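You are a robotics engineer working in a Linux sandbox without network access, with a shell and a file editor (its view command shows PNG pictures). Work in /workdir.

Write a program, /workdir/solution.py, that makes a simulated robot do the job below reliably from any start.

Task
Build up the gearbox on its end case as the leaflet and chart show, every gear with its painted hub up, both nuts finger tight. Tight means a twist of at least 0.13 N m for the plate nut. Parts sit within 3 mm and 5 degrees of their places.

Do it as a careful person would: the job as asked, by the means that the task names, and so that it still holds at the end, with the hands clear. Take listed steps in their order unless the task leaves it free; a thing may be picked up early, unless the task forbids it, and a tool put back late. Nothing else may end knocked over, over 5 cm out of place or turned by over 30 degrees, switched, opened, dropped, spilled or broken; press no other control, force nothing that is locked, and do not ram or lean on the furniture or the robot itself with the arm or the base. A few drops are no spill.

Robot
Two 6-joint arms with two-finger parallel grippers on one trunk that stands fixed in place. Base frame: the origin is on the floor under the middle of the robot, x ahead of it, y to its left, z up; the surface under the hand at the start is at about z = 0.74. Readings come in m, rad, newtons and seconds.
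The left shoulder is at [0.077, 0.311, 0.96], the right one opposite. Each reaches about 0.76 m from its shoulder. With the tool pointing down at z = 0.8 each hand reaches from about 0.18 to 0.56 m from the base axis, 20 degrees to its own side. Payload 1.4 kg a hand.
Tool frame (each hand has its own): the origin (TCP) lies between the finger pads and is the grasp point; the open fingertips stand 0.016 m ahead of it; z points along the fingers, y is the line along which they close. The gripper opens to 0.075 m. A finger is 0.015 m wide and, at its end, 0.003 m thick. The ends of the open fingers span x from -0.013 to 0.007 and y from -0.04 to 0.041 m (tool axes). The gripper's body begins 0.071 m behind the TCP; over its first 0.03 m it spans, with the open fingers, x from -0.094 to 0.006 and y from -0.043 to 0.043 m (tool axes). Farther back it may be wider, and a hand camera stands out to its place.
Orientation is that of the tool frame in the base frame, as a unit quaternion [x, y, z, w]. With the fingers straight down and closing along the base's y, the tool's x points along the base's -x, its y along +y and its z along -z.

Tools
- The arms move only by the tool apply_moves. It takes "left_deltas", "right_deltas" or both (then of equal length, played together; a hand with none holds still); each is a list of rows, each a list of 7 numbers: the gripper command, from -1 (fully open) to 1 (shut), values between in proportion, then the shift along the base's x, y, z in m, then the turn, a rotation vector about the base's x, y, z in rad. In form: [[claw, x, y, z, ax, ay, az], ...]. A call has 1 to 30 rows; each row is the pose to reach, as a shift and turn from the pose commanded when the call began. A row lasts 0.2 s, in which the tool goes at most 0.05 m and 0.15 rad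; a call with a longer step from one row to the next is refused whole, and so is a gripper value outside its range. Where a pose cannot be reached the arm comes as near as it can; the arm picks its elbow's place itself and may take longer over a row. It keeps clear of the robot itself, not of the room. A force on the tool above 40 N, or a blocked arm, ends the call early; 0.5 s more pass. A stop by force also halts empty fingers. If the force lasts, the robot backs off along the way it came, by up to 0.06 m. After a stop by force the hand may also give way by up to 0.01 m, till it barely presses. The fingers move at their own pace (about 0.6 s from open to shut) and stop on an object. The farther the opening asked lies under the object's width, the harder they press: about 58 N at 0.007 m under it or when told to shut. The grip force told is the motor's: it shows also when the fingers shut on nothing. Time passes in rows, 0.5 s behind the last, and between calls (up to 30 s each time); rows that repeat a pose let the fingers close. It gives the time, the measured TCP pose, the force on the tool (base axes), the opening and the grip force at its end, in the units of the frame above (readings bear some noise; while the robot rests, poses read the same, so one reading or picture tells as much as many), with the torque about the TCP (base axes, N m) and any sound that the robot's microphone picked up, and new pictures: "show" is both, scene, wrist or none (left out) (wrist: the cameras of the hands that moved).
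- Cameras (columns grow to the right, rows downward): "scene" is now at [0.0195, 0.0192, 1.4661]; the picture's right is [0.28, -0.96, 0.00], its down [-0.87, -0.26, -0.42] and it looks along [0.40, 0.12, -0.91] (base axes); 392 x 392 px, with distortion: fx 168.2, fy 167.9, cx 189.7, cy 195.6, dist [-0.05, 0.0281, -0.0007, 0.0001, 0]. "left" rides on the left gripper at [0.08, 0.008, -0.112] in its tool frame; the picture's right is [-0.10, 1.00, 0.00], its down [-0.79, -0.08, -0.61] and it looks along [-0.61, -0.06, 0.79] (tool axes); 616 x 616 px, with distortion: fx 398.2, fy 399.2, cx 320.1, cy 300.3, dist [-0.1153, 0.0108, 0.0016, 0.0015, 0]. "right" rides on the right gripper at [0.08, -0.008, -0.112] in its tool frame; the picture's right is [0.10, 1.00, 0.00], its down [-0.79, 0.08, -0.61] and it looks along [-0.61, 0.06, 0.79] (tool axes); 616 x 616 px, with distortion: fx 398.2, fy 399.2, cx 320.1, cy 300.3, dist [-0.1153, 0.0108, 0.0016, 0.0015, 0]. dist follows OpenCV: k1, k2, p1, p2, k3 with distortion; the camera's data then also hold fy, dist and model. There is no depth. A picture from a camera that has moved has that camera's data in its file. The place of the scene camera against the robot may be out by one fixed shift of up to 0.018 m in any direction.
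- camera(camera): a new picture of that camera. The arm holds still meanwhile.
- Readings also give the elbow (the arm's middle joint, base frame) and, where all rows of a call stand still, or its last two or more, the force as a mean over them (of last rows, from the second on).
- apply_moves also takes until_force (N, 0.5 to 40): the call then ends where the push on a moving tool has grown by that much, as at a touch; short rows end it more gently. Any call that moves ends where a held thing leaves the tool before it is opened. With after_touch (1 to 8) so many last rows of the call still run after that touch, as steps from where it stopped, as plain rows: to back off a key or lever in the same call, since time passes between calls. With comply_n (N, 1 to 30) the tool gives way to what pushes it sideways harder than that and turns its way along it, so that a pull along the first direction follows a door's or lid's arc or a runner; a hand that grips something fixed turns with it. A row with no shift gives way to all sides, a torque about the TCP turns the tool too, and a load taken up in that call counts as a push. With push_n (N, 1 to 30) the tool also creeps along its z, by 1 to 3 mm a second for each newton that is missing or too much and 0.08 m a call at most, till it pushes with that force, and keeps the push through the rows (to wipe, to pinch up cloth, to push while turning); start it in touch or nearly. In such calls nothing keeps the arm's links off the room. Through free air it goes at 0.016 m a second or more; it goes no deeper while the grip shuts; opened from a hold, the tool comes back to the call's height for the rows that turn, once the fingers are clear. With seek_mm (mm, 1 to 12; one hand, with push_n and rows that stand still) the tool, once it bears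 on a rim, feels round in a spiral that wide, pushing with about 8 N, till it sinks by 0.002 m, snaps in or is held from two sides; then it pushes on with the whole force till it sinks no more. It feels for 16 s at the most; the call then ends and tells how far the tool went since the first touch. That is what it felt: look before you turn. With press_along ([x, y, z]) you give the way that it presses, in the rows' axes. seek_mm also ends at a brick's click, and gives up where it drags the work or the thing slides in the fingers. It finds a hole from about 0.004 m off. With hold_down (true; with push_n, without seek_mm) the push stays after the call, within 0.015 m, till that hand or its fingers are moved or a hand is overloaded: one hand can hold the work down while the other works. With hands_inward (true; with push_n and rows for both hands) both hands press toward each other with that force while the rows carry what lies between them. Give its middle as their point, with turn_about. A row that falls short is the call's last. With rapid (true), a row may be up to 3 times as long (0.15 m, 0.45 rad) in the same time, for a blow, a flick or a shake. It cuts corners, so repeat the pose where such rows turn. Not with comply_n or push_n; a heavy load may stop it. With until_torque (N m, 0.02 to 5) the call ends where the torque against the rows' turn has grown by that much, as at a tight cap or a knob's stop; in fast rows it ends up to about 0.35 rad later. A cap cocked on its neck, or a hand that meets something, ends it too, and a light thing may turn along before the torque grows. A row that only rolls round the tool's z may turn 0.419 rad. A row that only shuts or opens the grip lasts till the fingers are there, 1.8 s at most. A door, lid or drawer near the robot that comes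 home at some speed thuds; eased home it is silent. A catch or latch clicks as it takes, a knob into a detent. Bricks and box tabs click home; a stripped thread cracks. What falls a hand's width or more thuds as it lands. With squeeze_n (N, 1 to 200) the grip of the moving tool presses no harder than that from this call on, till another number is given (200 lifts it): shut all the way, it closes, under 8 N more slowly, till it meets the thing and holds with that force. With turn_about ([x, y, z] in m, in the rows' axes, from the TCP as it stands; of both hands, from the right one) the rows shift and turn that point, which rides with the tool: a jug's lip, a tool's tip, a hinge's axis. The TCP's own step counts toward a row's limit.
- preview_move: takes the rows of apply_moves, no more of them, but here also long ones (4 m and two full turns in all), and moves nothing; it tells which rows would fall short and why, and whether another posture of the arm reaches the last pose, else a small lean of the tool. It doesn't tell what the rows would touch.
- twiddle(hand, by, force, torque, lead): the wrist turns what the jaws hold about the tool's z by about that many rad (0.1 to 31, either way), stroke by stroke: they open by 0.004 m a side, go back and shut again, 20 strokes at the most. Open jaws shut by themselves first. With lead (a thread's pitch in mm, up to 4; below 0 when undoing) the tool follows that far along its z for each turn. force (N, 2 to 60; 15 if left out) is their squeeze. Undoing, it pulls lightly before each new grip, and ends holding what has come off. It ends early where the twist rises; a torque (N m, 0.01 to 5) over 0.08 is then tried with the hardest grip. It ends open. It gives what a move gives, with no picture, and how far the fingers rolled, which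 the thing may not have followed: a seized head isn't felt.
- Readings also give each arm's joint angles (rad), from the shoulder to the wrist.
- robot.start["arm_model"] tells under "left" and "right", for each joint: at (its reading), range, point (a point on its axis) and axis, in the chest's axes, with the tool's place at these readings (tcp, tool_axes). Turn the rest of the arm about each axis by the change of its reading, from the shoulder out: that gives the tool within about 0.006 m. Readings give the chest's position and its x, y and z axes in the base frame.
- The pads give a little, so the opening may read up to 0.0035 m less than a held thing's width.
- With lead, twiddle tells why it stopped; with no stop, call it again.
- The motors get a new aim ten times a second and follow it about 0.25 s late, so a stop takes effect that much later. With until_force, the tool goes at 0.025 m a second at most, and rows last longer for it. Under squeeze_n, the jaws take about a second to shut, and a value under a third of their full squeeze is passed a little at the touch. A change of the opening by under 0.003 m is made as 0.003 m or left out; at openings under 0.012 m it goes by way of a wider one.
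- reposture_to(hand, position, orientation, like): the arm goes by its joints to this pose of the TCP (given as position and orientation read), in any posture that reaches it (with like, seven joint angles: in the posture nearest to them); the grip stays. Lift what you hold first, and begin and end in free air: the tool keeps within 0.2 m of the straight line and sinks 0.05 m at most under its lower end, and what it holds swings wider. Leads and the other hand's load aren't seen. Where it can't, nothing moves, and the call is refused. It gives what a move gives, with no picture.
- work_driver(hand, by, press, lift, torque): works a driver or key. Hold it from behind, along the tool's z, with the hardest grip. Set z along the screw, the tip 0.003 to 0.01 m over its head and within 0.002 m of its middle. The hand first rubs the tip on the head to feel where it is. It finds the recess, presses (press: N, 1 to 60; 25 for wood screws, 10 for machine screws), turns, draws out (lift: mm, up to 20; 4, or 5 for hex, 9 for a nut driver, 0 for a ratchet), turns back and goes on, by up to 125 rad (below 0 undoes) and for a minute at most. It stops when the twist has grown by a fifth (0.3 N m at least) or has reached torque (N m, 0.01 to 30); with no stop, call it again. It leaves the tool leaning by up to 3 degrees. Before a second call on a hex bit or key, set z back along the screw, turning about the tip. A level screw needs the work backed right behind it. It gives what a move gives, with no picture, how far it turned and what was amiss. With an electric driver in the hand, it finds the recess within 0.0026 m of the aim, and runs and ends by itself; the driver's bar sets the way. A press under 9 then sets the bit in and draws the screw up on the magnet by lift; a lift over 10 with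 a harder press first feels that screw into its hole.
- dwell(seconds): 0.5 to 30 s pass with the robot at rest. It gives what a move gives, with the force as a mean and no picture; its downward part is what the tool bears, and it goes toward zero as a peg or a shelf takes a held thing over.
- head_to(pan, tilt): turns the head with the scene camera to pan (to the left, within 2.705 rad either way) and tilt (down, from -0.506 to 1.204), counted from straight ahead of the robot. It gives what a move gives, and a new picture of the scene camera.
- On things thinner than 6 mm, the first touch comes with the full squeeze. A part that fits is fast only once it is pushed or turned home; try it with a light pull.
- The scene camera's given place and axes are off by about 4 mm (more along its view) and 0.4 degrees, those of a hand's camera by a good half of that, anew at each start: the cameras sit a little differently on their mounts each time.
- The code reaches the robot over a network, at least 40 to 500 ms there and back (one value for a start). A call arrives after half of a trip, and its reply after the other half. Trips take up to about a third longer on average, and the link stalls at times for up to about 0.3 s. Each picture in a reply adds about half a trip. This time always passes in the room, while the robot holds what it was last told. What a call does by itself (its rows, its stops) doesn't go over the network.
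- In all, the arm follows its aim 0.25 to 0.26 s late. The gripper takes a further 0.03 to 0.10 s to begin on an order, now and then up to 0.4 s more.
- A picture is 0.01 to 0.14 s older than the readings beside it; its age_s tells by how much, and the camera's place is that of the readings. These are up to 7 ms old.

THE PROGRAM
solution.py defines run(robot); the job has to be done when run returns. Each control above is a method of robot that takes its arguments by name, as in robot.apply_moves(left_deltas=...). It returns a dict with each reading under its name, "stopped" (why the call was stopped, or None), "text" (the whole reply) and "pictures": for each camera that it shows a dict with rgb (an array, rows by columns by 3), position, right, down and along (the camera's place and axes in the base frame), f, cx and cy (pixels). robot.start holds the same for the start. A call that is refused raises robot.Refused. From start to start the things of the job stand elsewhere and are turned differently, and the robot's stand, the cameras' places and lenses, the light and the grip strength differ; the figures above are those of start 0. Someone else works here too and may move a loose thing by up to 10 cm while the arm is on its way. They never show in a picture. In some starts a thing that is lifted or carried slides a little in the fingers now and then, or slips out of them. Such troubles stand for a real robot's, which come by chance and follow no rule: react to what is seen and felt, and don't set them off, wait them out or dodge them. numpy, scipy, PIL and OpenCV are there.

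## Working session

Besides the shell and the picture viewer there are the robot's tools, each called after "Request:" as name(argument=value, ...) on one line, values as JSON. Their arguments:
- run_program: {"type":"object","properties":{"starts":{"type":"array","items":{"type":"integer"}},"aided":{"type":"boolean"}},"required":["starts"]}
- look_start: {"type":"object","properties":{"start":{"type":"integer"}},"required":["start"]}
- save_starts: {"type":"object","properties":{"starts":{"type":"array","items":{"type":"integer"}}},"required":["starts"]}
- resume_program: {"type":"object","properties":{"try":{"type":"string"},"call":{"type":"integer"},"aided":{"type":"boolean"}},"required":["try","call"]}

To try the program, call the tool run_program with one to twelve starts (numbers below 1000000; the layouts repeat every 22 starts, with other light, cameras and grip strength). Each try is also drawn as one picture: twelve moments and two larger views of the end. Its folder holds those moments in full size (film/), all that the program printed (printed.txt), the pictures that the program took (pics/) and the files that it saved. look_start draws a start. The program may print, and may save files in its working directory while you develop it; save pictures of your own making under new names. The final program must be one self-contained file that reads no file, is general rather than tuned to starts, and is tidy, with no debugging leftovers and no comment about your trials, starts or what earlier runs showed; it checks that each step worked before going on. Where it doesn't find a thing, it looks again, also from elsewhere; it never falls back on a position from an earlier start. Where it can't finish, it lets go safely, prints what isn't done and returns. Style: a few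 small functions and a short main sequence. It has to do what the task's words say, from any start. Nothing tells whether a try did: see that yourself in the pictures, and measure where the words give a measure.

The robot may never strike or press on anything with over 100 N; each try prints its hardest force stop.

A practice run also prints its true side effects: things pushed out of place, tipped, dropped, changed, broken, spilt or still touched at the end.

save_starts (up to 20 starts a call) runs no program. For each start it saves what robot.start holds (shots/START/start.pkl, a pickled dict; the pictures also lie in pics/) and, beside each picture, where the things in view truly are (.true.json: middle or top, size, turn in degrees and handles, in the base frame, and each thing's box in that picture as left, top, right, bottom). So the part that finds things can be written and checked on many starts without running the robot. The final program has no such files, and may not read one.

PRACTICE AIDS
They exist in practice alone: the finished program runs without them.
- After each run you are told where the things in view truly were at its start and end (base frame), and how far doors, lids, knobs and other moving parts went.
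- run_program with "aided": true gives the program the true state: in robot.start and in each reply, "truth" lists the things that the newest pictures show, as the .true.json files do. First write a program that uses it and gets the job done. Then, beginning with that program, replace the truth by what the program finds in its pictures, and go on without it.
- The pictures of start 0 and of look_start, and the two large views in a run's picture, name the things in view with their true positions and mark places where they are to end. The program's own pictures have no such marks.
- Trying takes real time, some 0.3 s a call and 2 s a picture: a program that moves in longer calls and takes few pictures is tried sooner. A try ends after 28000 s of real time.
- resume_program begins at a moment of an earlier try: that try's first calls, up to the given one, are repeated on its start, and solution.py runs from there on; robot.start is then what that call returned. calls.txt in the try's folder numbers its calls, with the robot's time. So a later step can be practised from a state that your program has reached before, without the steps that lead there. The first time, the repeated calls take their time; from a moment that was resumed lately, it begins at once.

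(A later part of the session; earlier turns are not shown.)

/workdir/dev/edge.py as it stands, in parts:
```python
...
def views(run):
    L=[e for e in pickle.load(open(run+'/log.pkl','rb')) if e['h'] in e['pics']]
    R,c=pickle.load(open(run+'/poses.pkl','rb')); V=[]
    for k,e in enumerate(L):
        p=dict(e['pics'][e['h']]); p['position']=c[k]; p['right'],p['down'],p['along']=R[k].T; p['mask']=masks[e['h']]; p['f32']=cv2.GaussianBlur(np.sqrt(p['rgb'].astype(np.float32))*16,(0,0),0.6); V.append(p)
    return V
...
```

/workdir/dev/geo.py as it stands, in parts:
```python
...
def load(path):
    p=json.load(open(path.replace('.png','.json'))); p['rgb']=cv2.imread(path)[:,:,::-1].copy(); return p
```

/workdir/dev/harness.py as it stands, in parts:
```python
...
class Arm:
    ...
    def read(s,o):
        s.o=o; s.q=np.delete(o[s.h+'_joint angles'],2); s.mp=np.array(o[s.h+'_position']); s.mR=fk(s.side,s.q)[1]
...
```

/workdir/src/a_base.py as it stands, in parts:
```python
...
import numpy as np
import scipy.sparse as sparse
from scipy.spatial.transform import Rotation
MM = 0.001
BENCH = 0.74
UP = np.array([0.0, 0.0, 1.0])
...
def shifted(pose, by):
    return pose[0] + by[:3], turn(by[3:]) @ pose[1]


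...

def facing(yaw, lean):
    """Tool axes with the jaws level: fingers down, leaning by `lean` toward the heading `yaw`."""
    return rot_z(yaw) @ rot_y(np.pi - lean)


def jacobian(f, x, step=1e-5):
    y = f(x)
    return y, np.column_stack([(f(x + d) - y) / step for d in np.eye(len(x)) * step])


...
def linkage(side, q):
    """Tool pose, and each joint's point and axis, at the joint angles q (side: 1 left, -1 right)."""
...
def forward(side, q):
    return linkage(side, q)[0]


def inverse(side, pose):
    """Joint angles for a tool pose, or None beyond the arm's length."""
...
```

```bash
cd /workdir && python - <<'E'
import re
s=open('src/a_base.py').read()
s=s.replace('''def facing(yaw, lean):''','''def carried(pose, inner):
    """The pose `inner`, given in the frame of `pose`, in the frame that `pose` is given in."""
    return pose[0] + pose[1] @ inner[0], pose[1] @ inner[1]


def inverted(pose):
    return -pose[1].T @ pose[0], pose[1].T


def placed(pose, points):
    return points @ pose[1].T + pose[0]


def facing(yaw, lean):''')
s=s.replace('''def jacobian(f, x, step=1e-5):''','''def spread(*axes):
    """All combinations of the given coordinates, one to a row."""
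    return np.stack(np.meshgrid(*axes, indexing="ij"), -1).reshape(-1, len(axes))


def length(vectors):
    return np.linalg.norm(vectors, axis=-1)


def jacobian(f, x, step=1e-5):''')
open('src/a_base.py','w').write(s)
E
cat > src/b_model.py <<'E'
def twists(points, axes, at):
    """Shift of the point `at` and turn, per radian of each joint."""
    return np.r_[np.cross(axes, at - points).T, axes.T]


class Model:
    """Where an arm's tool and camera truly are for given joint readings; learnt from the pictures."""

    ZERO, SAG, PLAY, BASE, PALM, MOUNT = (slice(a, b) for a, b in ((0, 6), (6, 12), (12, 18), (18, 21), (21, 24), (24, 30)))
    DOUBT = np.r_[25, 25, 25, 50, 50, 50, 0.1, 2, 2, 6, 6, 0.1, [2.5] * 6, [4] * 3, [1] * 3, [1.5] * 3, [4] * 3] * MM
    SCATTER = np.array([1.0, 1.0, 1.2, 2.5, 2.5, 2.5]) * MM

    def __init__(self, side, nominal_mount):
        self.side, self.nominal_mount = side, nominal_mount
        self.values, self.weight = np.zeros(30), np.diag(self.DOUBT ** -2.0)
        self.leftovers = []

    def mount(self):
        return shifted(self.nominal_mount, self.values[self.MOUNT])

    def torques(self, q, load):
        tool, points, axes = linkage(self.side, q)
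        masses = np.array([0, 1.4, 1.0, 0.4, 0.4, 0.7, load])
        centres = np.array([points[0], points[1:3].mean(0), points[2:4].mean(0), points[3], points[4],
                            points[4] + 0.07 * tool[1][:, 2], tool[0]])
        moments = [masses[j:] @ (centres[j:] - points[j]) for j in range(6)]
        return (axes * np.cross(moments, -9.8 * UP)).sum(1)

    def leftover(self, q):
        """What the model left unexplained in the latest pictures taken near this posture."""
        total, left = np.zeros(6), 1.0
        for seen, extra in reversed(self.leftovers[-60:]):
            share = left * 0.8 * np.exp(-np.sum((q - seen) ** 2) / 0.25)
            total, left = total + share * extra, left - share
        return total

    def bend(self, q, play, load):
        v = self.values
        return v[self.ZERO] + v[self.SAG] * self.torques(q, load) + v[self.PLAY] * play

    def true_tool(self, tool):
        return tool[0] + self.values[self.BASE] + tool[1] @ self.values[self.PALM], tool[1]

    def tool(self, q, play=0, load=0):
        return self.true_tool(forward(self.side, q + self.bend(q, play, load) + self.leftover(q)))

    def readings_for(self, pose, load=0):
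        """The joint readings at which the tool truly has this pose, or None beyond the arm's length."""
        true = inverse(self.side, (pose[0] - self.values[self.BASE] - pose[1] @ self.values[self.PALM], pose[1]))
        if true is not None:
            q = true - self.values[self.ZERO]
            return true - self.bend(q, 0, load) - self.leftover(q)

    def camera(self, q, play, load, extra):
        """The camera's pose, and how it moves with each of the model's values."""
        tool, points, axes = linkage(self.side, q + self.bend(q, play, load) + extra)
        pose = carried(self.true_tool(tool), self.mount())
        joints, R, none = twists(points, axes, pose[0]), tool[1], np.zeros((3, 3))
        return pose, np.c_[joints, joints * self.torques(q, load), joints * play,
                           np.block([[np.eye(3), R, R, none], [none, none, none, R]])]


E
cat > src/c_view.py <<'E'
# ---------------------------------------------------------------- pictures

FINGER = np.array([[7, 0, 16], [7, 3, 16], [-4, 0, 16], [-4, 3, 16], [7, 0, -50], [7, 24, -50],
                   [-45, 0, -18], [-70, 0, -28], [-94, 0, -45], [-94, 22, -50]]) * MM
FULL_OPENING, PALM_ROW = 0.075, 415
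BENCH_TINT = np.array([1.0, 0.84, 0.53], np.float32)


def fingers(points, opening):
    """Points of one finger (across, outward, along) on both fingers, in the tool's frame."""
    return [(points + [0, opening / 2, 0]) * [1, way, 1] for way in (-1, 1)]


class View:
    """A hand camera's picture with the camera's pose."""

    def __init__(self, picture, model, q, play, load, opening):
        self.rgb, self.model, self.state = picture["rgb"], model, (q, play, load)
        self.focal, self.centre = np.array([picture["f"], picture["fy"]]), np.array([picture["cx"], picture["cy"]])
        self.lens, self.extra = np.array(picture["dist"], float), model.leftover(q)
        self.update()
        self.clear = np.ones(self.rgb.shape[:2], np.uint8)
        for finger in fingers(FINGER, opening):
            cv2.fillConvexPoly(self.clear, cv2.convexHull(self.project(placed(self.tool(), finger)).astype(np.int32)), 0)
        self.clear[PALM_ROW:] = 0
        self.clear = cv2.erode(self.clear, np.ones((7, 7)), borderValue=0)
        hue, saturation, value = cv2.split(cv2.cvtColor(self.rgb, cv2.COLOR_RGB2HSV))
        wood = (hue > 12) & (hue < 29) & (saturation > 70) & (saturation < 170) & (value > 120) & (self.clear > 0)
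        self.white = np.median(self.rgb[wood], 0) / BENCH_TINT if wood.sum() > 2000 else np.full(3, 215.0)

    def update(self):
        self.pose, self.slopes = self.model.camera(*self.state, self.extra)

    def tool(self):
        return carried(self.pose, inverted(self.model.mount()))

    def project(self, points):
        inner = (points - self.pose[0]) @ self.pose[1]
        x, y = np.clip(inner[:, :2] / np.maximum(inner[:, 2:], 1e-4), -1.3, 1.3).T
        (k1, k2, p1, p2), r2 = self.lens[:4], x * x + y * y
        scale = 1 + r2 * (k1 + k2 * r2) + 2 * p1 * y + 2 * p2 * x
        return np.c_[x * scale + p2 * r2, y * scale + p1 * r2] * self.focal + self.centre

    def rays(self, pixels):
        """Lines of sight in the camera's frame."""
        flat = ((pixels - self.centre) / self.focal).reshape(-1, 1, 2)
        flat = cv2.undistortPointsIter(flat, np.eye(3), self.lens, None, None, (3, 30, 1e-8))
        return np.c_[flat[:, 0], np.ones(len(flat))]

    def on_bench(self, rays):
        way = rays @ self.pose[1].T
        return self.pose[0] + way * (self.pose[0][2] - BENCH) / np.maximum(-way[:, 2:], 1e-3)

    def sample(self, image, pixels):
        pixels = pixels.astype(np.float32)
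        return cv2.remap(image, pixels[..., 0], pixels[..., 1], cv2.INTER_LINEAR)

    def sees(self, points):
        return self.sample(self.clear, self.project(points)[None])[0] > 0

    def colours(self):
        return self.rgb / self.white.astype(np.float32)

    def footprint(self):
        """Corners of the box round the part of the bench that is seen well."""
        eye, last = self.pose[0], self.rgb.shape[1] - 1
        reach = self.on_bench(self.rays(spread(np.linspace(0, last, 9), np.linspace(0, PALM_ROW, 5))))[:, :2] - eye[:2]
        reach *= np.minimum(1, 2.1 * (eye[2] - BENCH) / length(reach))[:, None]
        return eye[:2] + reach.min(0), eye[:2] + reach.max(0)

    def from_above(self, corner, shape, cell, height=0.0):
        """The pixel under each cell of a level grid (rows along x, columns along y)."""
        grid = spread(corner[0] + cell * np.arange(shape[0]), corner[1] + cell * np.arange(shape[1]), [BENCH + height])
        return self.project(grid).reshape(shape[0], shape[1], 2).astype(np.float32)


def woodiness(colours):
    """From 0 to 1: how much a colour is like the bench top's, in light or shade."""
    r, g, b = cv2.split(np.log(colours / BENCH_TINT + 0.02))
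    return np.exp(-((r - g) / 0.16) ** 4 - ((g - b - 0.02) / 0.22) ** 4 - ((g + 0.1) / 0.55) ** 4)


# ---------------------------------------------------------------- the map of the bench top's grain

def find_grain(view, cell=0.7 * MM):
    """Gives the view its landmarks: spots in the bench top's grain."""
    low, high = view.footprint()
    pixels = view.from_above(low, ((high - low) / cell).astype(int) + 2, cell)
    colours = view.sample(view.colours(), pixels)
    bare = ((woodiness(colours) > 0.3) & (view.sample(view.clear, pixels) > 0)).astype(np.uint8)
    bare = cv2.erode(cv2.morphologyEx(bare, cv2.MORPH_CLOSE, np.ones((7, 7))), np.ones((13, 13)), borderValue=0)
    grey, mask = np.log(colours[..., 1:].mean(2) + 0.02), bare.astype(np.float32)
    mean = cv2.GaussianBlur(grey * mask, (0, 0), 14) / (cv2.GaussianBlur(mask, (0, 0), 14) + 1e-4)
    grain = np.clip(128 + 1100 * (cv2.GaussianBlur(grey, (0, 0), 1.0) - mean) * mask, 0, 255).astype(np.uint8)
    spots, view.looks = cv2.SIFT_create(1500, contrastThreshold=0.006).detectAndCompute(grain, bare)
    view.marks = view.rays(view.sample(pixels, np.array([[s.pt for s in spots]]))[0]) if len(spots) > 12 else None


def match_grain(view, other, within):
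    """The landmarks that two views share, as a list of none or one link."""
    if view.marks is None or other.marks is None:
        return []
    here, there = (v.on_bench(v.marks)[:, :2] for v in (view, other))
    near = (cdist(here, there) < within).astype(np.uint8)
    pairs = [(m[0].queryIdx, m[0].trainIdx) for m in cv2.BFMatcher().knnMatch(view.looks, other.looks, 2, near)
             if len(m) == 2 and m[0].distance < 0.75 * m[1].distance]
    if len(pairs) < 12:
        return []
    a, b = np.array(pairs).T
    good = cv2.findHomography(here[a] / MM, there[b] / MM, cv2.RANSAC, 1.0)[1].ravel() > 0
    return [(view, view.marks[a[good]], other, other.marks[b[good]])] if good.sum() >= 12 else []


def bench_spots(view, rays):
    """Where rays meet the bench, how that moves with the camera's shift and turn, and how far off it is."""
    spots = view.on_bench(rays)
    way = spots - view.pose[0]
    shift = np.eye(3)[:2] - way[:, :2, None] / way[:, 2, None, None] * UP
    return spots[:, :2], np.concatenate([shift, np.cross(way[:, None], shift)], 2), length(way)


def adjust(views, links, rounds, slack):
    """Fits the views' poses and their arms' models so that linked landmarks meet; other views stay put."""
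    models = list({id(v.model): v.model for v in views}.values())
    owns = {id(m): np.arange(30) + 30 * k for k, m in enumerate(models)}
    owns.update({id(v): np.arange(6) + 30 * len(models) + 6 * k for k, v in enumerate(views)})
    prior = block_diag(*[m.weight for m in models], *[np.diag(Model.SCATTER ** -2.0)] * len(views))
    mean = np.concatenate([m.values for m in models] + [v.extra for v in views])
    x = mean.copy()
    for k in range(rounds):
        H, g = prior.copy(), prior @ (x - mean)
        for a, rays_a, b, rays_b in links:
            (spots_a, slopes_a, far_a), (spots_b, slopes_b, far_b) = bench_spots(a, rays_a), bench_spots(b, rays_b)
            miss, sigma = spots_a - spots_b, np.hypot(far_a, far_b) / 400 + 0.15 * MM
            weight = 1 / np.hypot(sigma, length(miss) / max(1.0, slack * 0.5 ** k))
            D = (np.concatenate([slopes_a, -slopes_b], 2) * weight[:, None, None]).reshape(-1, 12)
            chain = np.zeros((12, len(x)))
            for view, rows in ((a, chain[:6]), (b, chain[6:])):
                if id(view) in owns:
                    rows[:, owns[id(view.model)]], rows[:, owns[id(view)]] = view.slopes, view.slopes[:, :6]
            H += chain.T @ (D.T @ D) @ chain
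            g += chain.T @ (D.T @ (miss * weight[:, None]).ravel())
        x = x - np.linalg.solve(H, g)
        for model in models:
            model.values = x[owns[id(model)]]
        for view in views:
            view.extra = x[owns[id(view)]]
            view.update()
    doubt = np.linalg.inv(H)
    for model in models:
        model.weight = np.linalg.inv(doubt[np.ix_(owns[id(model)], owns[id(model)])])
    for view in views:
        view.model.leftovers.append((view.state[0], view.extra))


E
sed -i 's/^import scipy.sparse as sparse/from scipy.linalg import block_diag\nfrom scipy.spatial.distance import cdist/' src/a_base.py
cat > dev/lib.py <<'E'
import glob,sys,os,pickle,time
_src=''.join(open(f).read() for f in sorted(glob.glob('/workdir/src/*.py')))
open('/workdir/dev/built.py','w').write(_src)
sys.path.insert(0,'/workdir/dev')
from built import *
np.set_printoptions(precision=2,suppress=True,linewidth=200)
def nominal(h,s=0):
    st=pickle.load(open(f'/workdir/shots/{s}/start.pkl','rb')); p=st['pictures'][h]
    tool=(np.array(st[h+'_position']),Rotation.from_quat(st[h+'_orientation']).as_matrix())
    return carried(inverted(tool),(np.array(p['position']),Rotation.from_matrix(np.array([p['right'],p['down'],p['along']]).T).as_matrix()))
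def oldviews(run):
    L=[e for e in pickle.load(open(run+'/log.pkl','rb')) if e['h'] in e['pics']]
    M={h:Model(sd,nominal(h)) for h,sd in(('left',1),('right',-1))}; V=[]
    for e in L:
        h=e['h']; q=np.delete(e['o'][h+'_joint angles'],2)
        v=View(e['pics'][h],M[h],q,np.clip((q-e['qc'])/.008,-1,1),0,e['o'][h+'_gripper_width']); v.truth=e.get('truth'); v.h=h; V.append(v)
    return M,V
E
cat > dev/t9.py <<'E'
from lib import *
for run in sys.argv[1:]:
    M,V=oldviews(run); t=time.time()
    for v in V: find_grain(v)
    t1=time.time()
    links=[l for i,v in enumerate(V) for w in V[:i] for l in match_grain(v,w,0.07)]
    t2=time.time()
    adjust(V,links,12,100)
    print(run,len(links),'times',t1-t,t2-t1,time.time()-t2)
    print([0 if v.marks is None else len(v.marks) for v in V]); print([sum(len(l[1]) for l in links if v in (l[0],l[2])) for v in V])
    print('miss',np.median(np.concatenate([length(bench_spots(a,ra)[0]-bench_spots(b,rb)[0]) for a,ra,b,rb in links]))*1e3)
    for h,m in M.items():
        print(h,*[m.values[s]*1e3 for s in (m.ZERO,m.SAG,m.PLAY,m.BASE,m.PALM,m.MOUNT)],'\n  extra rms',np.array([v.extra for v in V if v.model is m]).std(0)*1e3)
    pickle.dump((M,V),open(run+'/views.pkl','wb'))
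ims=[np.where(v.clear[...,None]>0,v.rgb,v.rgb//2+[0,0,100]).astype(np.uint8)[:,:,::-1] for v in (V[0],V[12])]
cv2.imwrite('pics/m.png',np.hstack(ims))
E
python dev/t9.py runs/008_start{1,8,13,19} runs/004_start0
```

```text
runs/008_start1 79 times 14.721969604492188 4.988391876220703 0.216871976852417
[1476, 1485, 1464, 1485, 1470, 1484, 1476, 1487, 1470, 1479, 1478, 1482, 1487, 1486, 1478, 1481, 1476, 1493, 1478, 1484]
[182, 132, 141, 95, 166, 247, 169, 108, 127, 166, 235, 197, 270, 139, 211, 298, 104, 51, 281, 199]
miss 0.7276709783250059
left [ -6.49  -4.64   2.94  26.85 -33.96 -84.1 ] [ 0.    1.3  -0.09  4.13 -0.21  0.  ] [1.83 2.49 0.35 1.87 1.06 2.45] [0.12 0.56 1.68] [ 1.08 -0.09 -1.05] [ 2.42 -0.2  -2.37  0.21 -2.5   0.85] 
  extra rms [0.57 0.33 0.27 1.1  3.47 1.76]
right [ -3.56   0.24  -5.51  23.62 -13.91   1.97] [ 0.    1.01  1.47 10.56 -2.51 -0.  ] [ 3.98  1.3  -0.66  0.92  3.82  2.24] [-0.12 -0.56  0.59] [-0.09 -0.16 -0.74] [-0.2  -0.35 -1.66 -0.5  -2.25  0.33] 
  extra rms [0.34 0.56 0.62 1.12 1.85 0.95]
runs/008_start8 100 times 14.506628274917603 3.7349605560302734 0.28470706939697266
[1476, 1489, 1482, 1474, 1466, 1478, 1473, 1495, 1485, 1478, 1476, 1475, 1480, 1488, 1480, 1482, 1461, 1462, 1479, 1482]
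[301, 342, 299, 125, 368, 304, 165, 99, 331, 197, 770, 848, 820, 448, 749, 900, 573, 253, 862, 676]
miss 0.5041838994905017
left [  4.82  -9.57   2.96  29.18  42.95 -17.02] [ 0.    0.64 -0.4   1.38  0.6  -0.  ] [ 1.27  0.22 -0.14  1.04  0.49  0.18] [ 0.24 -1.17 -4.34] [ 0.22  0.14 -0.47] [ 0.49  0.32 -1.07 -1.09  1.22 -0.15] 
  extra rms [0.51 0.29 0.3  0.97 1.92 1.25]
right [10.36 -4.96  0.92  5.99  5.76 36.31] [ 0.    0.85  0.33  6.2  -6.21 -0.  ] [ 3.42  1.76 -0.23  1.26  4.4   0.34] [-0.24  1.17 -3.13] [-1.59 -0.12  0.23] [-3.58 -0.27  0.51  1.59 -2.64  0.64] 
  extra rms [0.71 0.79 0.75 1.08 2.57 1.94]
runs/008_start13 117 times 14.957300424575806 3.210458278656006 0.30199408531188965
[1469, 1470, 1481, 1480, 1480, 1487, 1489, 1487, 1470, 1479, 1475, 1474, 1488, 1480, 1475, 1473, 1483, 1466, 1479, 1483]
[398, 322, 322, 229, 319, 685, 515, 387, 194, 480, 525, 715, 576, 459, 712, 899, 597, 409, 917, 760]
miss 0.5386874680232737
left [ 31.82  -5.87  -3.08 -22.58  -6.62  -6.84] [ 0.    0.33  0.33  0.88 -2.46 -0.  ] [ 2.47 -0.05  0.1   1.19  0.4   0.96] [-2.08 -0.7  -2.2 ] [-0.29 -0.51 -0.66] [-0.65 -1.16 -1.48 -5.33  0.2   1.  ] 
  extra rms [0.41 0.27 0.3  0.87 3.63 1.34]
right [-16.82  -7.98   6.94  68.49  50.13  65.27] [ 0.    0.79  0.09  6.26 -1.89  0.  ] [2.84 1.55 0.7  1.19 3.1  0.59] [ 2.08  0.7  -3.3 ] [-0.32 -0.49  0.37] [-0.72 -1.1   0.83 -0.14 -0.14  1.52] 
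  extra rms [0.59 0.25 0.3  1.19 2.13 1.13]
runs/008_start19 114 times 15.019439935684204 3.8134593963623047 0.2777891159057617
[1471, 1479, 1466, 1489, 1484, 1487, 1492, 1483, 1480, 1478, 1478, 1479, 1490, 1478, 1494, 1476, 1483, 1495, 1483, 1476]
[209, 226, 212, 182, 307, 434, 445, 233, 187, 256, 413, 327, 287, 382, 429, 567, 389, 396, 530, 425]
miss 0.6533579296477616
left [ 26.8   -4.9    0.36 -54.63  24.28 -24.2 ] [ 0.    0.2  -1.11 -2.64 -4.15 -0.  ] [ 1.41 -0.17  1.18  0.85  0.15 -0.2 ] [-1.63 -3.48 -3.52] [ 0.01 -0.97 -0.1 ] [ 0.02 -2.18 -0.22  0.27 -1.65  2.04] 
  extra rms [0.41 0.33 0.41 1.53 4.48 1.79]
right [-11.43  -1.67   3.7   -6.95  26.83 -15.89] [ 0.    0.28  1.47  6.79 -7.    0.  ] [3.47 0.86 0.06 1.78 5.98 0.39] [1.63 3.48 1.63] [ 0.54  0.63 -1.08] [ 1.21  1.43 -2.43  0.65  1.59 -1.36] 
  extra rms [0.76 0.91 0.89 1.8  4.28 2.49]
runs/004_start0 582 times 24.51026678085327 17.34194326400757 3.0953481197357178
[1446, 1458, 1471, 1478, 1475, 1474, 1413, 769, 766, 954, 453, 1163, 615, 1465, 1470, 1471, 1480, 1478, 1476, 1484, 917, 1472, 329, 1464, 1469, 1466, 1473, 1291, 663, 1006, 1460, 1483, 1489, 1492, 1488, 1491, 1489, 1492, 1471, 695, 1434, 490, 1485, 518, 1202, 1479, 1455, 1463, 1473, 1465, 1480, 1461, 1470]
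[1617, 1937, 1639, 1830, 1198, 1101, 1157, 117, 174, 594, 251, 238, 150, 2243, 2556, 2318, 1993, 1307, 1546, 1746, 877, 1782, 128, 2072, 1369, 1992, 1971, 1362, 537, 996, 1562, 1732, 1283, 1309, 1408, 803, 947, 779, 331, 0, 315, 0, 181, 0, 121, 1647, 1036, 809, 407, 251, 820, 1142, 1219]
miss 0.4862294570920062
left [-16.05  -4.96  -2.99 -16.4  -60.64  17.21] [  0.     0.26   1.78   9.88 -12.51   0.  ] [ 3.49  0.07 -0.57  0.45  2.06  1.13] [0.31 4.63 0.02] [ 0.07  0.27 -0.4 ] [ 0.15  0.61 -0.91  2.35 -6.08 -0.72] 
  extra rms [1.35 0.93 0.67 1.66 6.36 2.3 ]
right [ -8.9   -6.79 -11.93 -18.82 -36.76  70.54] [ 0.    0.88  2.83  7.51  2.27 -0.  ] [3.43 1.   0.63 0.73 1.8  0.37] [-0.31 -4.63 -0.42] [-0.04 -0.57 -0.51] [-0.1  -1.29 -1.14 -2.27 -0.69  1.52] 
  extra rms [1.45 0.85 0.64 1.14 1.34 2.08]
```

View /workdir/pics/m.png

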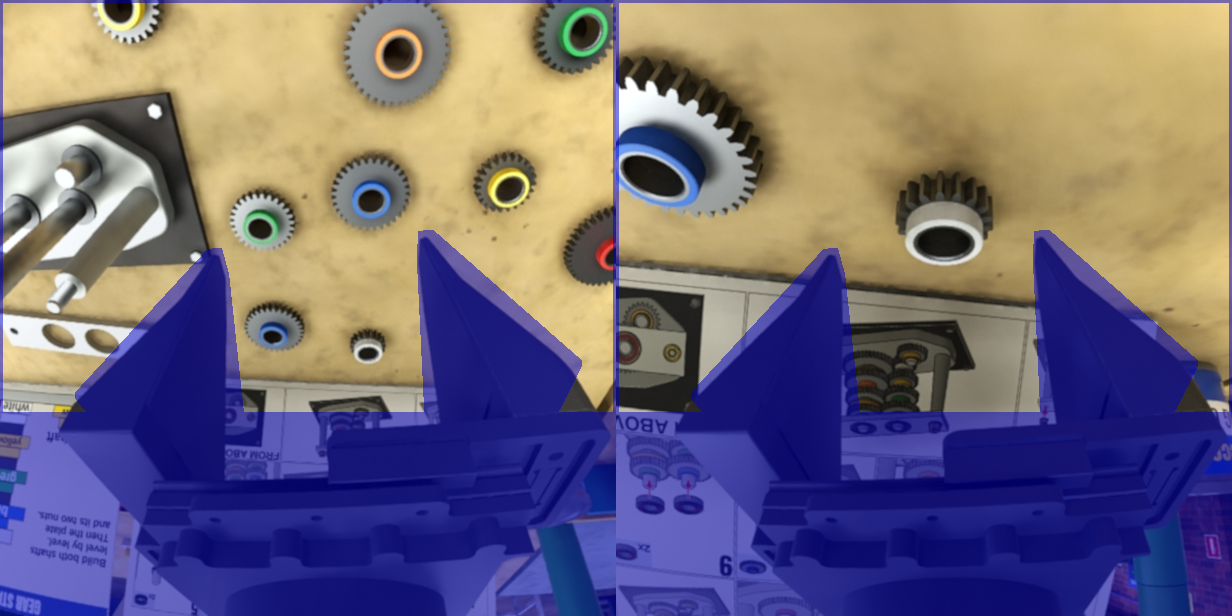

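```bash
cd /workdir && python - <<'E'
s=open('src/c_view.py').read()
a=s.index('def find_grain'); b=s.index('def bench_spots')
new='''class Grain:
    """The fine pattern of the bench top as one view shows it, on a level grid."""

    def __init__(self, view, cell):
        low, high = view.footprint()
        self.view, self.cell, self.first = view, cell, np.floor(low / cell).astype(int)
        self.pixels = view.from_above(self.first * cell, ((high - low) / cell).astype(int) + 2, cell)
        colours = view.sample(cv2.GaussianBlur(view.colours(), (0, 0), 0.7), self.pixels)
        bare = ((woodiness(colours) > 0.3) & (view.sample(view.clear, self.pixels) > 0)).astype(np.uint8)
        bare = cv2.morphologyEx(bare, cv2.MORPH_CLOSE, disc(2 * MM / cell))
        self.bare = cv2.erode(bare, disc(4.5 * MM / cell), borderValue=0).astype(np.float32)
        grey = np.log(colours[..., 1:].mean(2) + 0.02) * self.bare
        fine, coarse = (cv2.GaussianBlur(grey, (0, 0), s) / (cv2.GaussianBlur(self.bare, (0, 0), s) + 1e-4)
                        for s in (1.0, 6.0))
        self.image = np.tanh((fine - coarse) / 0.04) * self.bare

    def window(self, image, first, size):
        """A square of the grid, with zeros where it lies outside this view's part."""
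        row, column = first - self.first
        shift = np.float32([[1, 0, -column], [0, 1, -row]])
        return cv2.warpAffine(image, shift, (size, size), flags=cv2.INTER_NEAREST)

    def rays(self, cells):
        return self.view.rays(self.view.sample(self.pixels, (cells - self.first)[None, :, ::-1])[0])

    def match(self, other, within, size=40):
        """The places that both views show, as a list of none or one link."""
        reach, pairs = int(within / self.cell) + 1, []
        low = np.maximum(self.first, other.first - reach)
        high = np.minimum(self.first + self.bare.shape, other.first + other.bare.shape + reach) - size
        for first in spread(*(np.arange(a, b, size * 2 // 3) for a, b in zip(low, high))):
            if self.window(self.bare, first, size).mean() < 0.6 or other.window(other.bare, first, size).mean() < 0.4:
                continue
            scores = cv2.matchTemplate(other.window(other.image, first - reach, size + 2 * reach),
                                       self.window(self.image, first, size), cv2.TM_CCORR_NORMED)
            at, score = peak(scores)
            if score > 0.45 and 0 < at.min() and at.max() < 2 * reach:
                pairs.append([first + (size - 1) / 2, first + (size - 1) / 2 + at - reach])
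        if len(pairs) < 6:
            return []
        here, there = np.array(pairs).transpose(1, 0, 2)
        good = cv2.estimateAffine2D(here.copy(), there.copy(), ransacReprojThreshold=1.0 + reach / 20)[1].ravel() > 0
        return [(self.view, self.rays(here[good]), other.view, other.rays(there[good]))] if good.sum() >= 6 else []


def disc(radius):
    return cv2.getStructuringElement(cv2.MORPH_ELLIPSE, (2 * int(round(radius)) + 1,) * 2)


def peak(scores):
    """Row and column of the highest score, between cells, and that score."""
    at = np.array(np.unravel_index(np.argmax(scores), scores.shape))
    top, fine = scores[tuple(at)], at.astype(float)
    for axis, step in enumerate(np.eye(2, dtype=int)):
        if 0 < at[axis] < scores.shape[axis] - 1:
            before, after = scores[tuple(at - step)], scores[tuple(at + step)]
            fine[axis] += (before - after) / (2 * (before - 2 * top + after) - 1e-9)
    return fine, top


'''
open('src/c_view.py','w').write(s[:a]+new+s[b:])
E
cat > dev/t9.py <<'E'
from lib import *
for run in sys.argv[1:]:
    M,V=oldviews(run); t=time.time()
    for cell,within in((.002,.06),(.0015,.012),(.001,.004)):
        G=[Grain(v,cell) for v in V]; t1=time.time()
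        links=[l for i,v in enumerate(G) for w in G[:i] for l in v.match(w,within)]
        for m in M.values(): m.weight=np.diag(m.DOUBT**-2.); m.leftovers=[]
        adjust(V,links,10,within/.001)
        e=np.concatenate([length(bench_spots(a,ra)[0]-bench_spots(b,rb)[0]) for a,ra,b,rb in links])*1e3
        print(run,len(links),'times %.1f %.1f'%(t1-t,time.time()-t1),'miss',np.percentile(e,[50,90,99]),[sum(len(l[1]) for l in links if v in (l[0],l[2])) for v in V]); t=time.time()
    for h,m in M.items():
        print(h,*[m.values[s]*1e3 for s in (m.ZERO,m.SAG,m.PLAY,m.BASE,m.PALM,m.MOUNT)],'\n  extra rms',np.array([v.extra for v in V if v.model is m]).std(0)*1e3)
    pickle.dump((M,V),open(run+'/views.pkl','wb'))
ims=[np.clip(128+120*g.image[:600,:700],0,255).astype(np.uint8) for g in (G[0],G[4])]
cv2.imwrite('pics/m.png',np.hstack([np.pad(i,((0,600-i.shape[0]),(0,700-i.shape[1]))) for i in ims]))
E
python dev/t9.py runs/008_start{8,13,19,1}
```

```text
runs/008_start8 114 times 1.2 0.9 miss [0.88 2.12 3.83] [218, 193, 159, 207, 273, 245, 161, 125, 233, 207, 172, 197, 133, 123, 198, 238, 254, 36, 191, 149]
runs/008_start8 142 times 2.0 2.4 miss [0.56 1.37 2.3 ] [415, 405, 282, 431, 561, 528, 453, 259, 519, 475, 318, 369, 287, 257, 391, 508, 525, 116, 371, 356]
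runs/008_start8 155 times 5.5 4.9 miss [0.44 1.02 1.65] [834, 763, 611, 691, 1058, 971, 792, 547, 992, 871, 695, 746, 586, 588, 855, 1047, 988, 297, 758, 762]
left [  5.81  -9.14  -0.04  37.36  41.36 -16.21] [ 0.    0.21 -1.2   0.48 -1.18  0.  ] [2.39 0.44 1.06 1.02 1.39 0.61] [ 0.15 -1.91 -8.91] [ 0.04  0.08 -0.58] [ 0.09  0.18 -1.31 -2.73  0.37  0.13] 
  extra rms [1.33 0.78 0.86 1.64 4.27 1.42]
right [ 9.34 -6.01 -5.66 13.38  7.33 36.47] [ 0.    0.9   0.37  4.62 -5.29 -0.  ] [ 3.9   1.3  -0.44  1.93  4.89  0.2 ] [-0.15  1.91 -5.48] [-1.56 -0.11  0.26] [-3.5  -0.25  0.58  0.92 -3.75  0.65] 
  extra rms [0.9  1.27 1.13 1.05 2.91 2.45]
runs/008_start13 113 times 1.3 1.1 miss [0.85 2.28 4.62] [136, 117, 107, 100, 131, 276, 274, 157, 103, 207, 257, 226, 192, 212, 255, 331, 188, 125, 314, 288]
runs/008_start13 143 times 2.2 2.5 miss [0.48 1.2  2.13] [313, 246, 210, 261, 361, 609, 672, 345, 236, 429, 458, 509, 337, 443, 581, 792, 468, 250, 617, 643]
runs/008_start13 151 times 5.0 5.1 miss [0.39 0.92 1.45] [670, 563, 464, 573, 707, 1297, 1274, 691, 528, 874, 923, 1055, 679, 896, 1161, 1643, 971, 563, 1182, 1238]
left [ 30.29   0.69 -13.03 -17.49  -6.18  -9.13] [ 0.   -0.17  0.42  1.62 -2.52 -0.  ] [ 2.99 -0.42  0.17  0.6   0.2   1.05] [-2.11 -1.48 -3.4 ] [-0.17 -0.43 -0.44] [-0.39 -0.96 -1.   -3.59 -0.49  0.93] 
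  extra rms [0.82 0.46 0.59 1.24 5.06 1.77]
right [-19.08  -6.32   6.93  71.51  48.9   64.7 ] [ 0.    0.48 -0.72  7.22 -2.51  0.  ] [3.44 1.6  1.17 1.29 3.87 1.  ] [ 2.11  1.48 -4.71] [-0.36 -0.41  0.57] [-0.82 -0.91  1.29  0.95 -0.34  1.42] 
  extra rms [0.84 0.54 0.58 1.56 2.17 1.13]
runs/008_start19 119 times 1.4 1.0 miss [0.86 2.46 5.03] [108, 89, 86, 105, 167, 237, 266, 186, 118, 96, 286, 174, 148, 271, 243, 336, 175, 210, 273, 288]
runs/008_start19 150 times 2.1 2.6 miss [0.51 1.26 2.25] [309, 220, 197, 326, 428, 561, 613, 440, 321, 369, 528, 379, 296, 558, 526, 647, 434, 435, 534, 569]
runs/008_start19 161 times 5.0 5.2 miss [0.44 0.98 1.54] [576, 449, 406, 661, 833, 1087, 1138, 868, 684, 692, 1065, 749, 622, 1075, 1047, 1336, 928, 885, 1108, 1133]
left [ 28.58   3.29  -1.76 -51.08  23.66 -23.93] [ 0.   -0.62 -2.43 -1.43 -5.84 -0.  ] [ 1.51 -0.66  1.45  0.5  -0.26 -0.33] [-1.84 -4.16 -5.49] [-0.05 -0.81  0.11] [-0.11 -1.82  0.24  1.23 -1.15  1.67] 
  extra rms [0.68 0.64 0.71 1.98 6.7  2.25]
right [-14.61   1.72  -3.45  -0.82  28.22 -15.97] [ 0.    0.07  1.28  7.76 -6.78  0.  ] [ 4.09  0.78 -0.29  1.71  6.53  0.24] [ 1.84  4.16 -0.75] [ 0.66  0.7  -1.21] [ 1.48  1.57 -2.72  1.06 -0.39 -1.46] 
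  extra rms [1.13 1.48 1.15 1.77 4.36 2.92]
runs/008_start1 120 times 1.1 1.0 miss [0.97 2.35 4.6 ] [170, 178, 105, 168, 216, 306, 302, 147, 162, 180, 248, 267, 206, 227, 304, 383, 266, 66, 293, 224]
runs/008_start1 145 times 2.6 2.8 miss [0.67 1.56 2.46] [356, 324, 222, 360, 415, 529, 615, 265, 344, 365, 444, 440, 337, 393, 547, 634, 465, 147, 488, 448]
runs/008_start1 149 times 4.4 5.3 miss [0.56 1.2  1.92] [588, 558, 377, 586, 648, 870, 892, 492, 561, 656, 784, 750, 574, 656, 814, 1082, 784, 302, 827, 817]
left [ -8.2    2.05  -8.51  39.28 -34.53 -84.69] [ 0.    0.16 -0.63  1.88 -2.56  0.  ] [3.7  1.56 0.84 1.46 1.8  3.19] [ 0.14 -1.33 -5.64] [ 0.8  -0.13 -1.51] [ 1.81 -0.29 -3.4   0.85 -3.42  0.75] 
  extra rms [0.88 0.78 0.48 1.81 7.27 2.37]
right [ -4.96   4.33 -24.12  36.42 -11.46  -0.19] [ 0.    0.37  2.22  8.74 -3.79 -0.  ] [ 4.12  0.83 -0.56  1.17  6.19  2.25] [-0.14  1.33 -5.74] [-0.46 -0.21 -0.67] [-1.03 -0.47 -1.51 -2.17 -3.92  0.68] 
  extra rms [0.94 1.74 1.53 1.7  3.31 1.98]
```

View /workdir/pics/m.png

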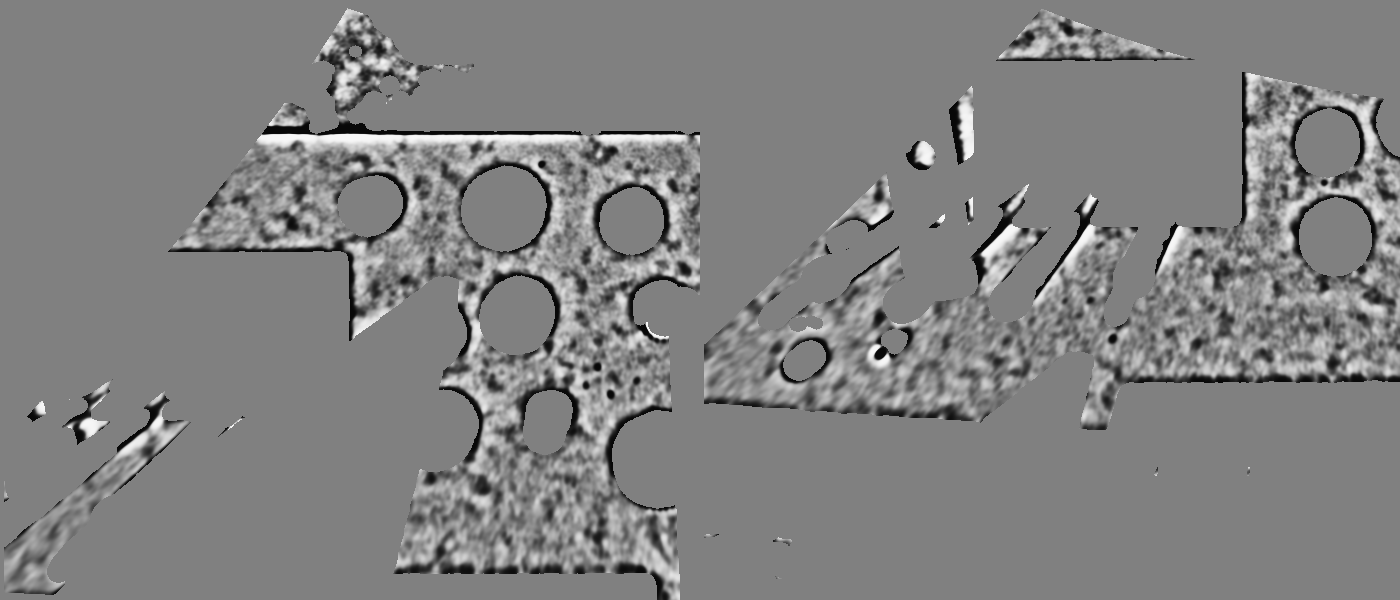

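```bash
cd /workdir && python - <<'E'
s=open('src/c_view.py').read()
s=s.replace("disc(4.5 * MM / cell)","disc(8 * MM / cell)")
s=s.replace("""        self.image = np.tanh((fine - coarse) / 0.04) * self.bare
""","""        pattern = (fine - coarse) * self.bare
        self.image = pattern / (0.02 + cv2.GaussianBlur(pattern * pattern, (0, 0), 4.0) / 0.02)
""")
s=s.replace("mean() < 0.6 or","mean() < 0.5 or")
open('src/c_view.py','w').write(s)
E
cat >> dev/t9.py <<'E'
# residual field in the picture
U=[];E=[]
for a,ra,b,rb in links:
    for v,r,w,s in((a,ra,b,rb),(b,rb,a,ra)):
        u=v.project(v.on_bench(r)); U.append(u); E.append(v.project(w.on_bench(s))-u)
U=np.concatenate(U);E=np.concatenate(E)
for k in(0,1):
  print(np.array([[np.median(E[(abs(U[:,0]-x)<38)&(abs(U[:,1]-y)<38),k]) for x in range(38,616,77)] for y in range(38,400,77)]))
E
sed -i 's/128+120\*/128+200*/' dev/t9.py; python dev/t9.py runs/008_start{8,13,19,1} 2>&1 | grep -v -i warn
```

```text
runs/008_start8 113 times 1.2 0.9 miss [0.71 1.87 3.68] [215, 199, 159, 198, 278, 235, 155, 121, 252, 204, 169, 187, 128, 123, 193, 222, 239, 47, 187, 147]
runs/008_start8 140 times 2.0 2.5 miss [0.51 1.22 1.99] [420, 430, 307, 421, 578, 533, 461, 272, 568, 483, 341, 380, 285, 279, 420, 535, 554, 124, 390, 385]
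runs/008_start8 154 times 4.5 4.5 miss [0.44 0.98 1.57] [767, 721, 568, 677, 1017, 915, 757, 533, 960, 790, 708, 740, 574, 569, 831, 1037, 990, 322, 746, 750]
left [  6.04  -9.46  -1.39  36.08  41.77 -16.05] [ 0.    0.32 -0.8   0.4  -1.4   0.  ] [2.68 0.54 0.87 0.88 1.48 0.73] [ 0.16 -1.56 -8.75] [ 0.    0.06 -0.73] [ 0.01  0.14 -1.65 -2.5   0.46  0.1 ] 
  extra rms [1.43 0.74 0.81 1.56 4.35 1.46]
right [ 9.89 -5.04 -5.06 11.17  6.55 36.98] [ 0.    0.78  0.59  4.5  -5.31 -0.  ] [ 3.69  1.49 -0.14  1.71  5.08  0.26] [-0.16  1.56 -5.02] [-1.62 -0.1   0.27] [-3.65 -0.23  0.61  1.75 -3.59  0.62] 
  extra rms [0.91 1.32 1.13 1.09 3.02 2.39]
runs/008_start13 109 times 1.1 0.9 miss [0.74 1.95 3.89] [131, 111, 107, 90, 130, 264, 275, 141, 93, 190, 252, 240, 184, 215, 260, 327, 178, 111, 301, 284]
runs/008_start13 144 times 2.0 2.7 miss [0.44 1.07 1.95] [326, 249, 224, 280, 355, 648, 690, 378, 247, 450, 474, 535, 339, 461, 594, 823, 470, 266, 638, 661]
runs/008_start13 149 times 4.6 4.9 miss [0.39 0.9  1.47] [603, 535, 421, 566, 698, 1233, 1301, 724, 494, 885, 971, 1071, 686, 890, 1155, 1630, 916, 569, 1218, 1244]
left [ 30.32   0.31 -12.26 -18.66  -6.21  -8.81] [ 0.   -0.08  0.46  2.   -2.81 -0.  ] [ 3.02 -0.36  0.17  0.55  0.33  1.1 ] [-2.11 -1.25 -3.26] [-0.21 -0.43 -0.59] [-0.47 -0.97 -1.33 -3.8  -0.31  0.93] 
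  extra rms [0.7  0.45 0.51 1.17 4.93 1.73]
right [-19.03  -6.     5.11  71.72  49.13  64.32] [ 0.    0.47 -0.45  6.5  -2.44  0.  ] [3.71 1.5  1.07 1.29 3.89 1.17] [ 2.11  1.25 -4.8 ] [-0.37 -0.41  0.46] [-0.84 -0.92  1.04  0.52 -0.16  1.43] 
  extra rms [0.87 0.48 0.44 1.46 2.12 1.24]
runs/008_start19 113 times 1.1 0.9 miss [0.77 2.09 4.27] [104, 95, 86, 98, 179, 238, 264, 170, 119, 66, 276, 168, 129, 274, 244, 317, 170, 210, 256, 269]
runs/008_start19 152 times 2.0 2.6 miss [0.5  1.18 1.96] [314, 225, 212, 346, 445, 594, 655, 469, 328, 367, 558, 375, 291, 569, 540, 681, 422, 483, 547, 617]
runs/008_start19 160 times 4.5 4.9 miss [0.45 0.99 1.53] [564, 430, 378, 615, 824, 1056, 1118, 818, 624, 627, 1012, 710, 575, 991, 1010, 1247, 857, 877, 1007, 1036]
left [ 28.94   4.34  -2.37 -53.05  23.31 -23.57] [ 0.   -0.68 -1.9  -2.9  -5.66 -0.  ] [ 1.46 -0.62  1.72  0.69 -0.09 -0.2 ] [-1.84 -3.78 -5.04] [-0.17 -0.83 -0.04] [-0.38 -1.86 -0.1   0.74 -0.61  1.66] 
  extra rms [0.62 0.71 0.76 1.93 6.72 2.05]
right [-14.25   3.46  -3.01  -2.74  27.87 -15.99] [ 0.   -0.06  1.44  7.22 -6.76  0.  ] [ 4.22  0.8  -0.04  1.68  6.7   0.27] [ 1.84  3.78 -0.29] [ 0.61  0.68 -1.25] [ 1.37  1.53 -2.81  1.14 -0.14 -1.42] 
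  extra rms [1.22 1.53 1.1  1.87 4.52 3.01]
runs/008_start1 117 times 1.1 0.9 miss [0.85 2.02 3.71] [169, 181, 111, 148, 220, 294, 293, 136, 174, 175, 238, 265, 201, 220, 297, 386, 250, 71, 283, 220]
runs/008_start1 144 times 1.9 2.8 miss [0.63 1.41 2.25] [363, 347, 231, 360, 404, 522, 621, 283, 391, 398, 451, 461, 340, 405, 548, 686, 508, 182, 505, 490]
runs/008_start1 150 times 4.6 5.0 miss [0.57 1.16 1.88] [587, 535, 367, 532, 588, 870, 855, 536, 560, 656, 727, 679, 598, 626, 733, 1049, 690, 315, 759, 824]
left [ -8.11   3.04  -8.44  37.9  -34.86 -85.41] [ 0.    0.01 -0.33  1.14 -2.37  0.  ] [3.47 1.34 0.86 1.5  1.66 3.27] [ 0.14 -1.33 -5.53] [ 0.71 -0.09 -1.49] [ 1.61 -0.2  -3.35  1.29 -3.03  0.63] 
  extra rms [0.93 0.82 0.47 2.02 7.52 2.08]
right [ -4.9    4.97 -20.68  34.02 -12.22   0.28] [ 0.    0.26  2.04  9.45 -3.72 -0.  ] [ 4.26  0.86 -0.36  1.07  6.32  2.17] [-0.14  1.33 -4.96] [-0.46 -0.18 -0.53] [-1.03 -0.41 -1.19 -1.43 -3.87  0.6 ] 
  extra rms [0.98 1.83 1.55 1.91 3.39 2.04]
[[-0.11 -0.08 -0.16  0.01  0.06 -0.12  0.05  0.02]
 [-0.08 -0.06  0.01 -0.    0.02  0.01  0.04  0.07]
 [-0.06  0.06  0.01  0.03  0.04 -0.02 -0.12 -0.05]
 [-0.04  0.1   0.09  0.05 -0.03  0.1  -0.04 -0.02]
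 [-0.03  0.07 -0.48  0.06 -0.03  0.18  0.2  -0.02]]
[[-0.09 -0.02 -0.01 -0.11  0.05  0.01 -0.07 -0.14]
 [-0.07 -0.01  0.03 -0.04  0.04 -0.02 -0.04 -0.06]
 [-0.02 -0.02 -0.    0.01 -0.    0.04  0.06  0.06]
 [-0.05  0.05  0.14  0.01  0.02 -0.01 -0.02  0.01]
 [-0.02 -0.05 -0.08 -0.02  0.   -0.    0.17 -0.06]]
```

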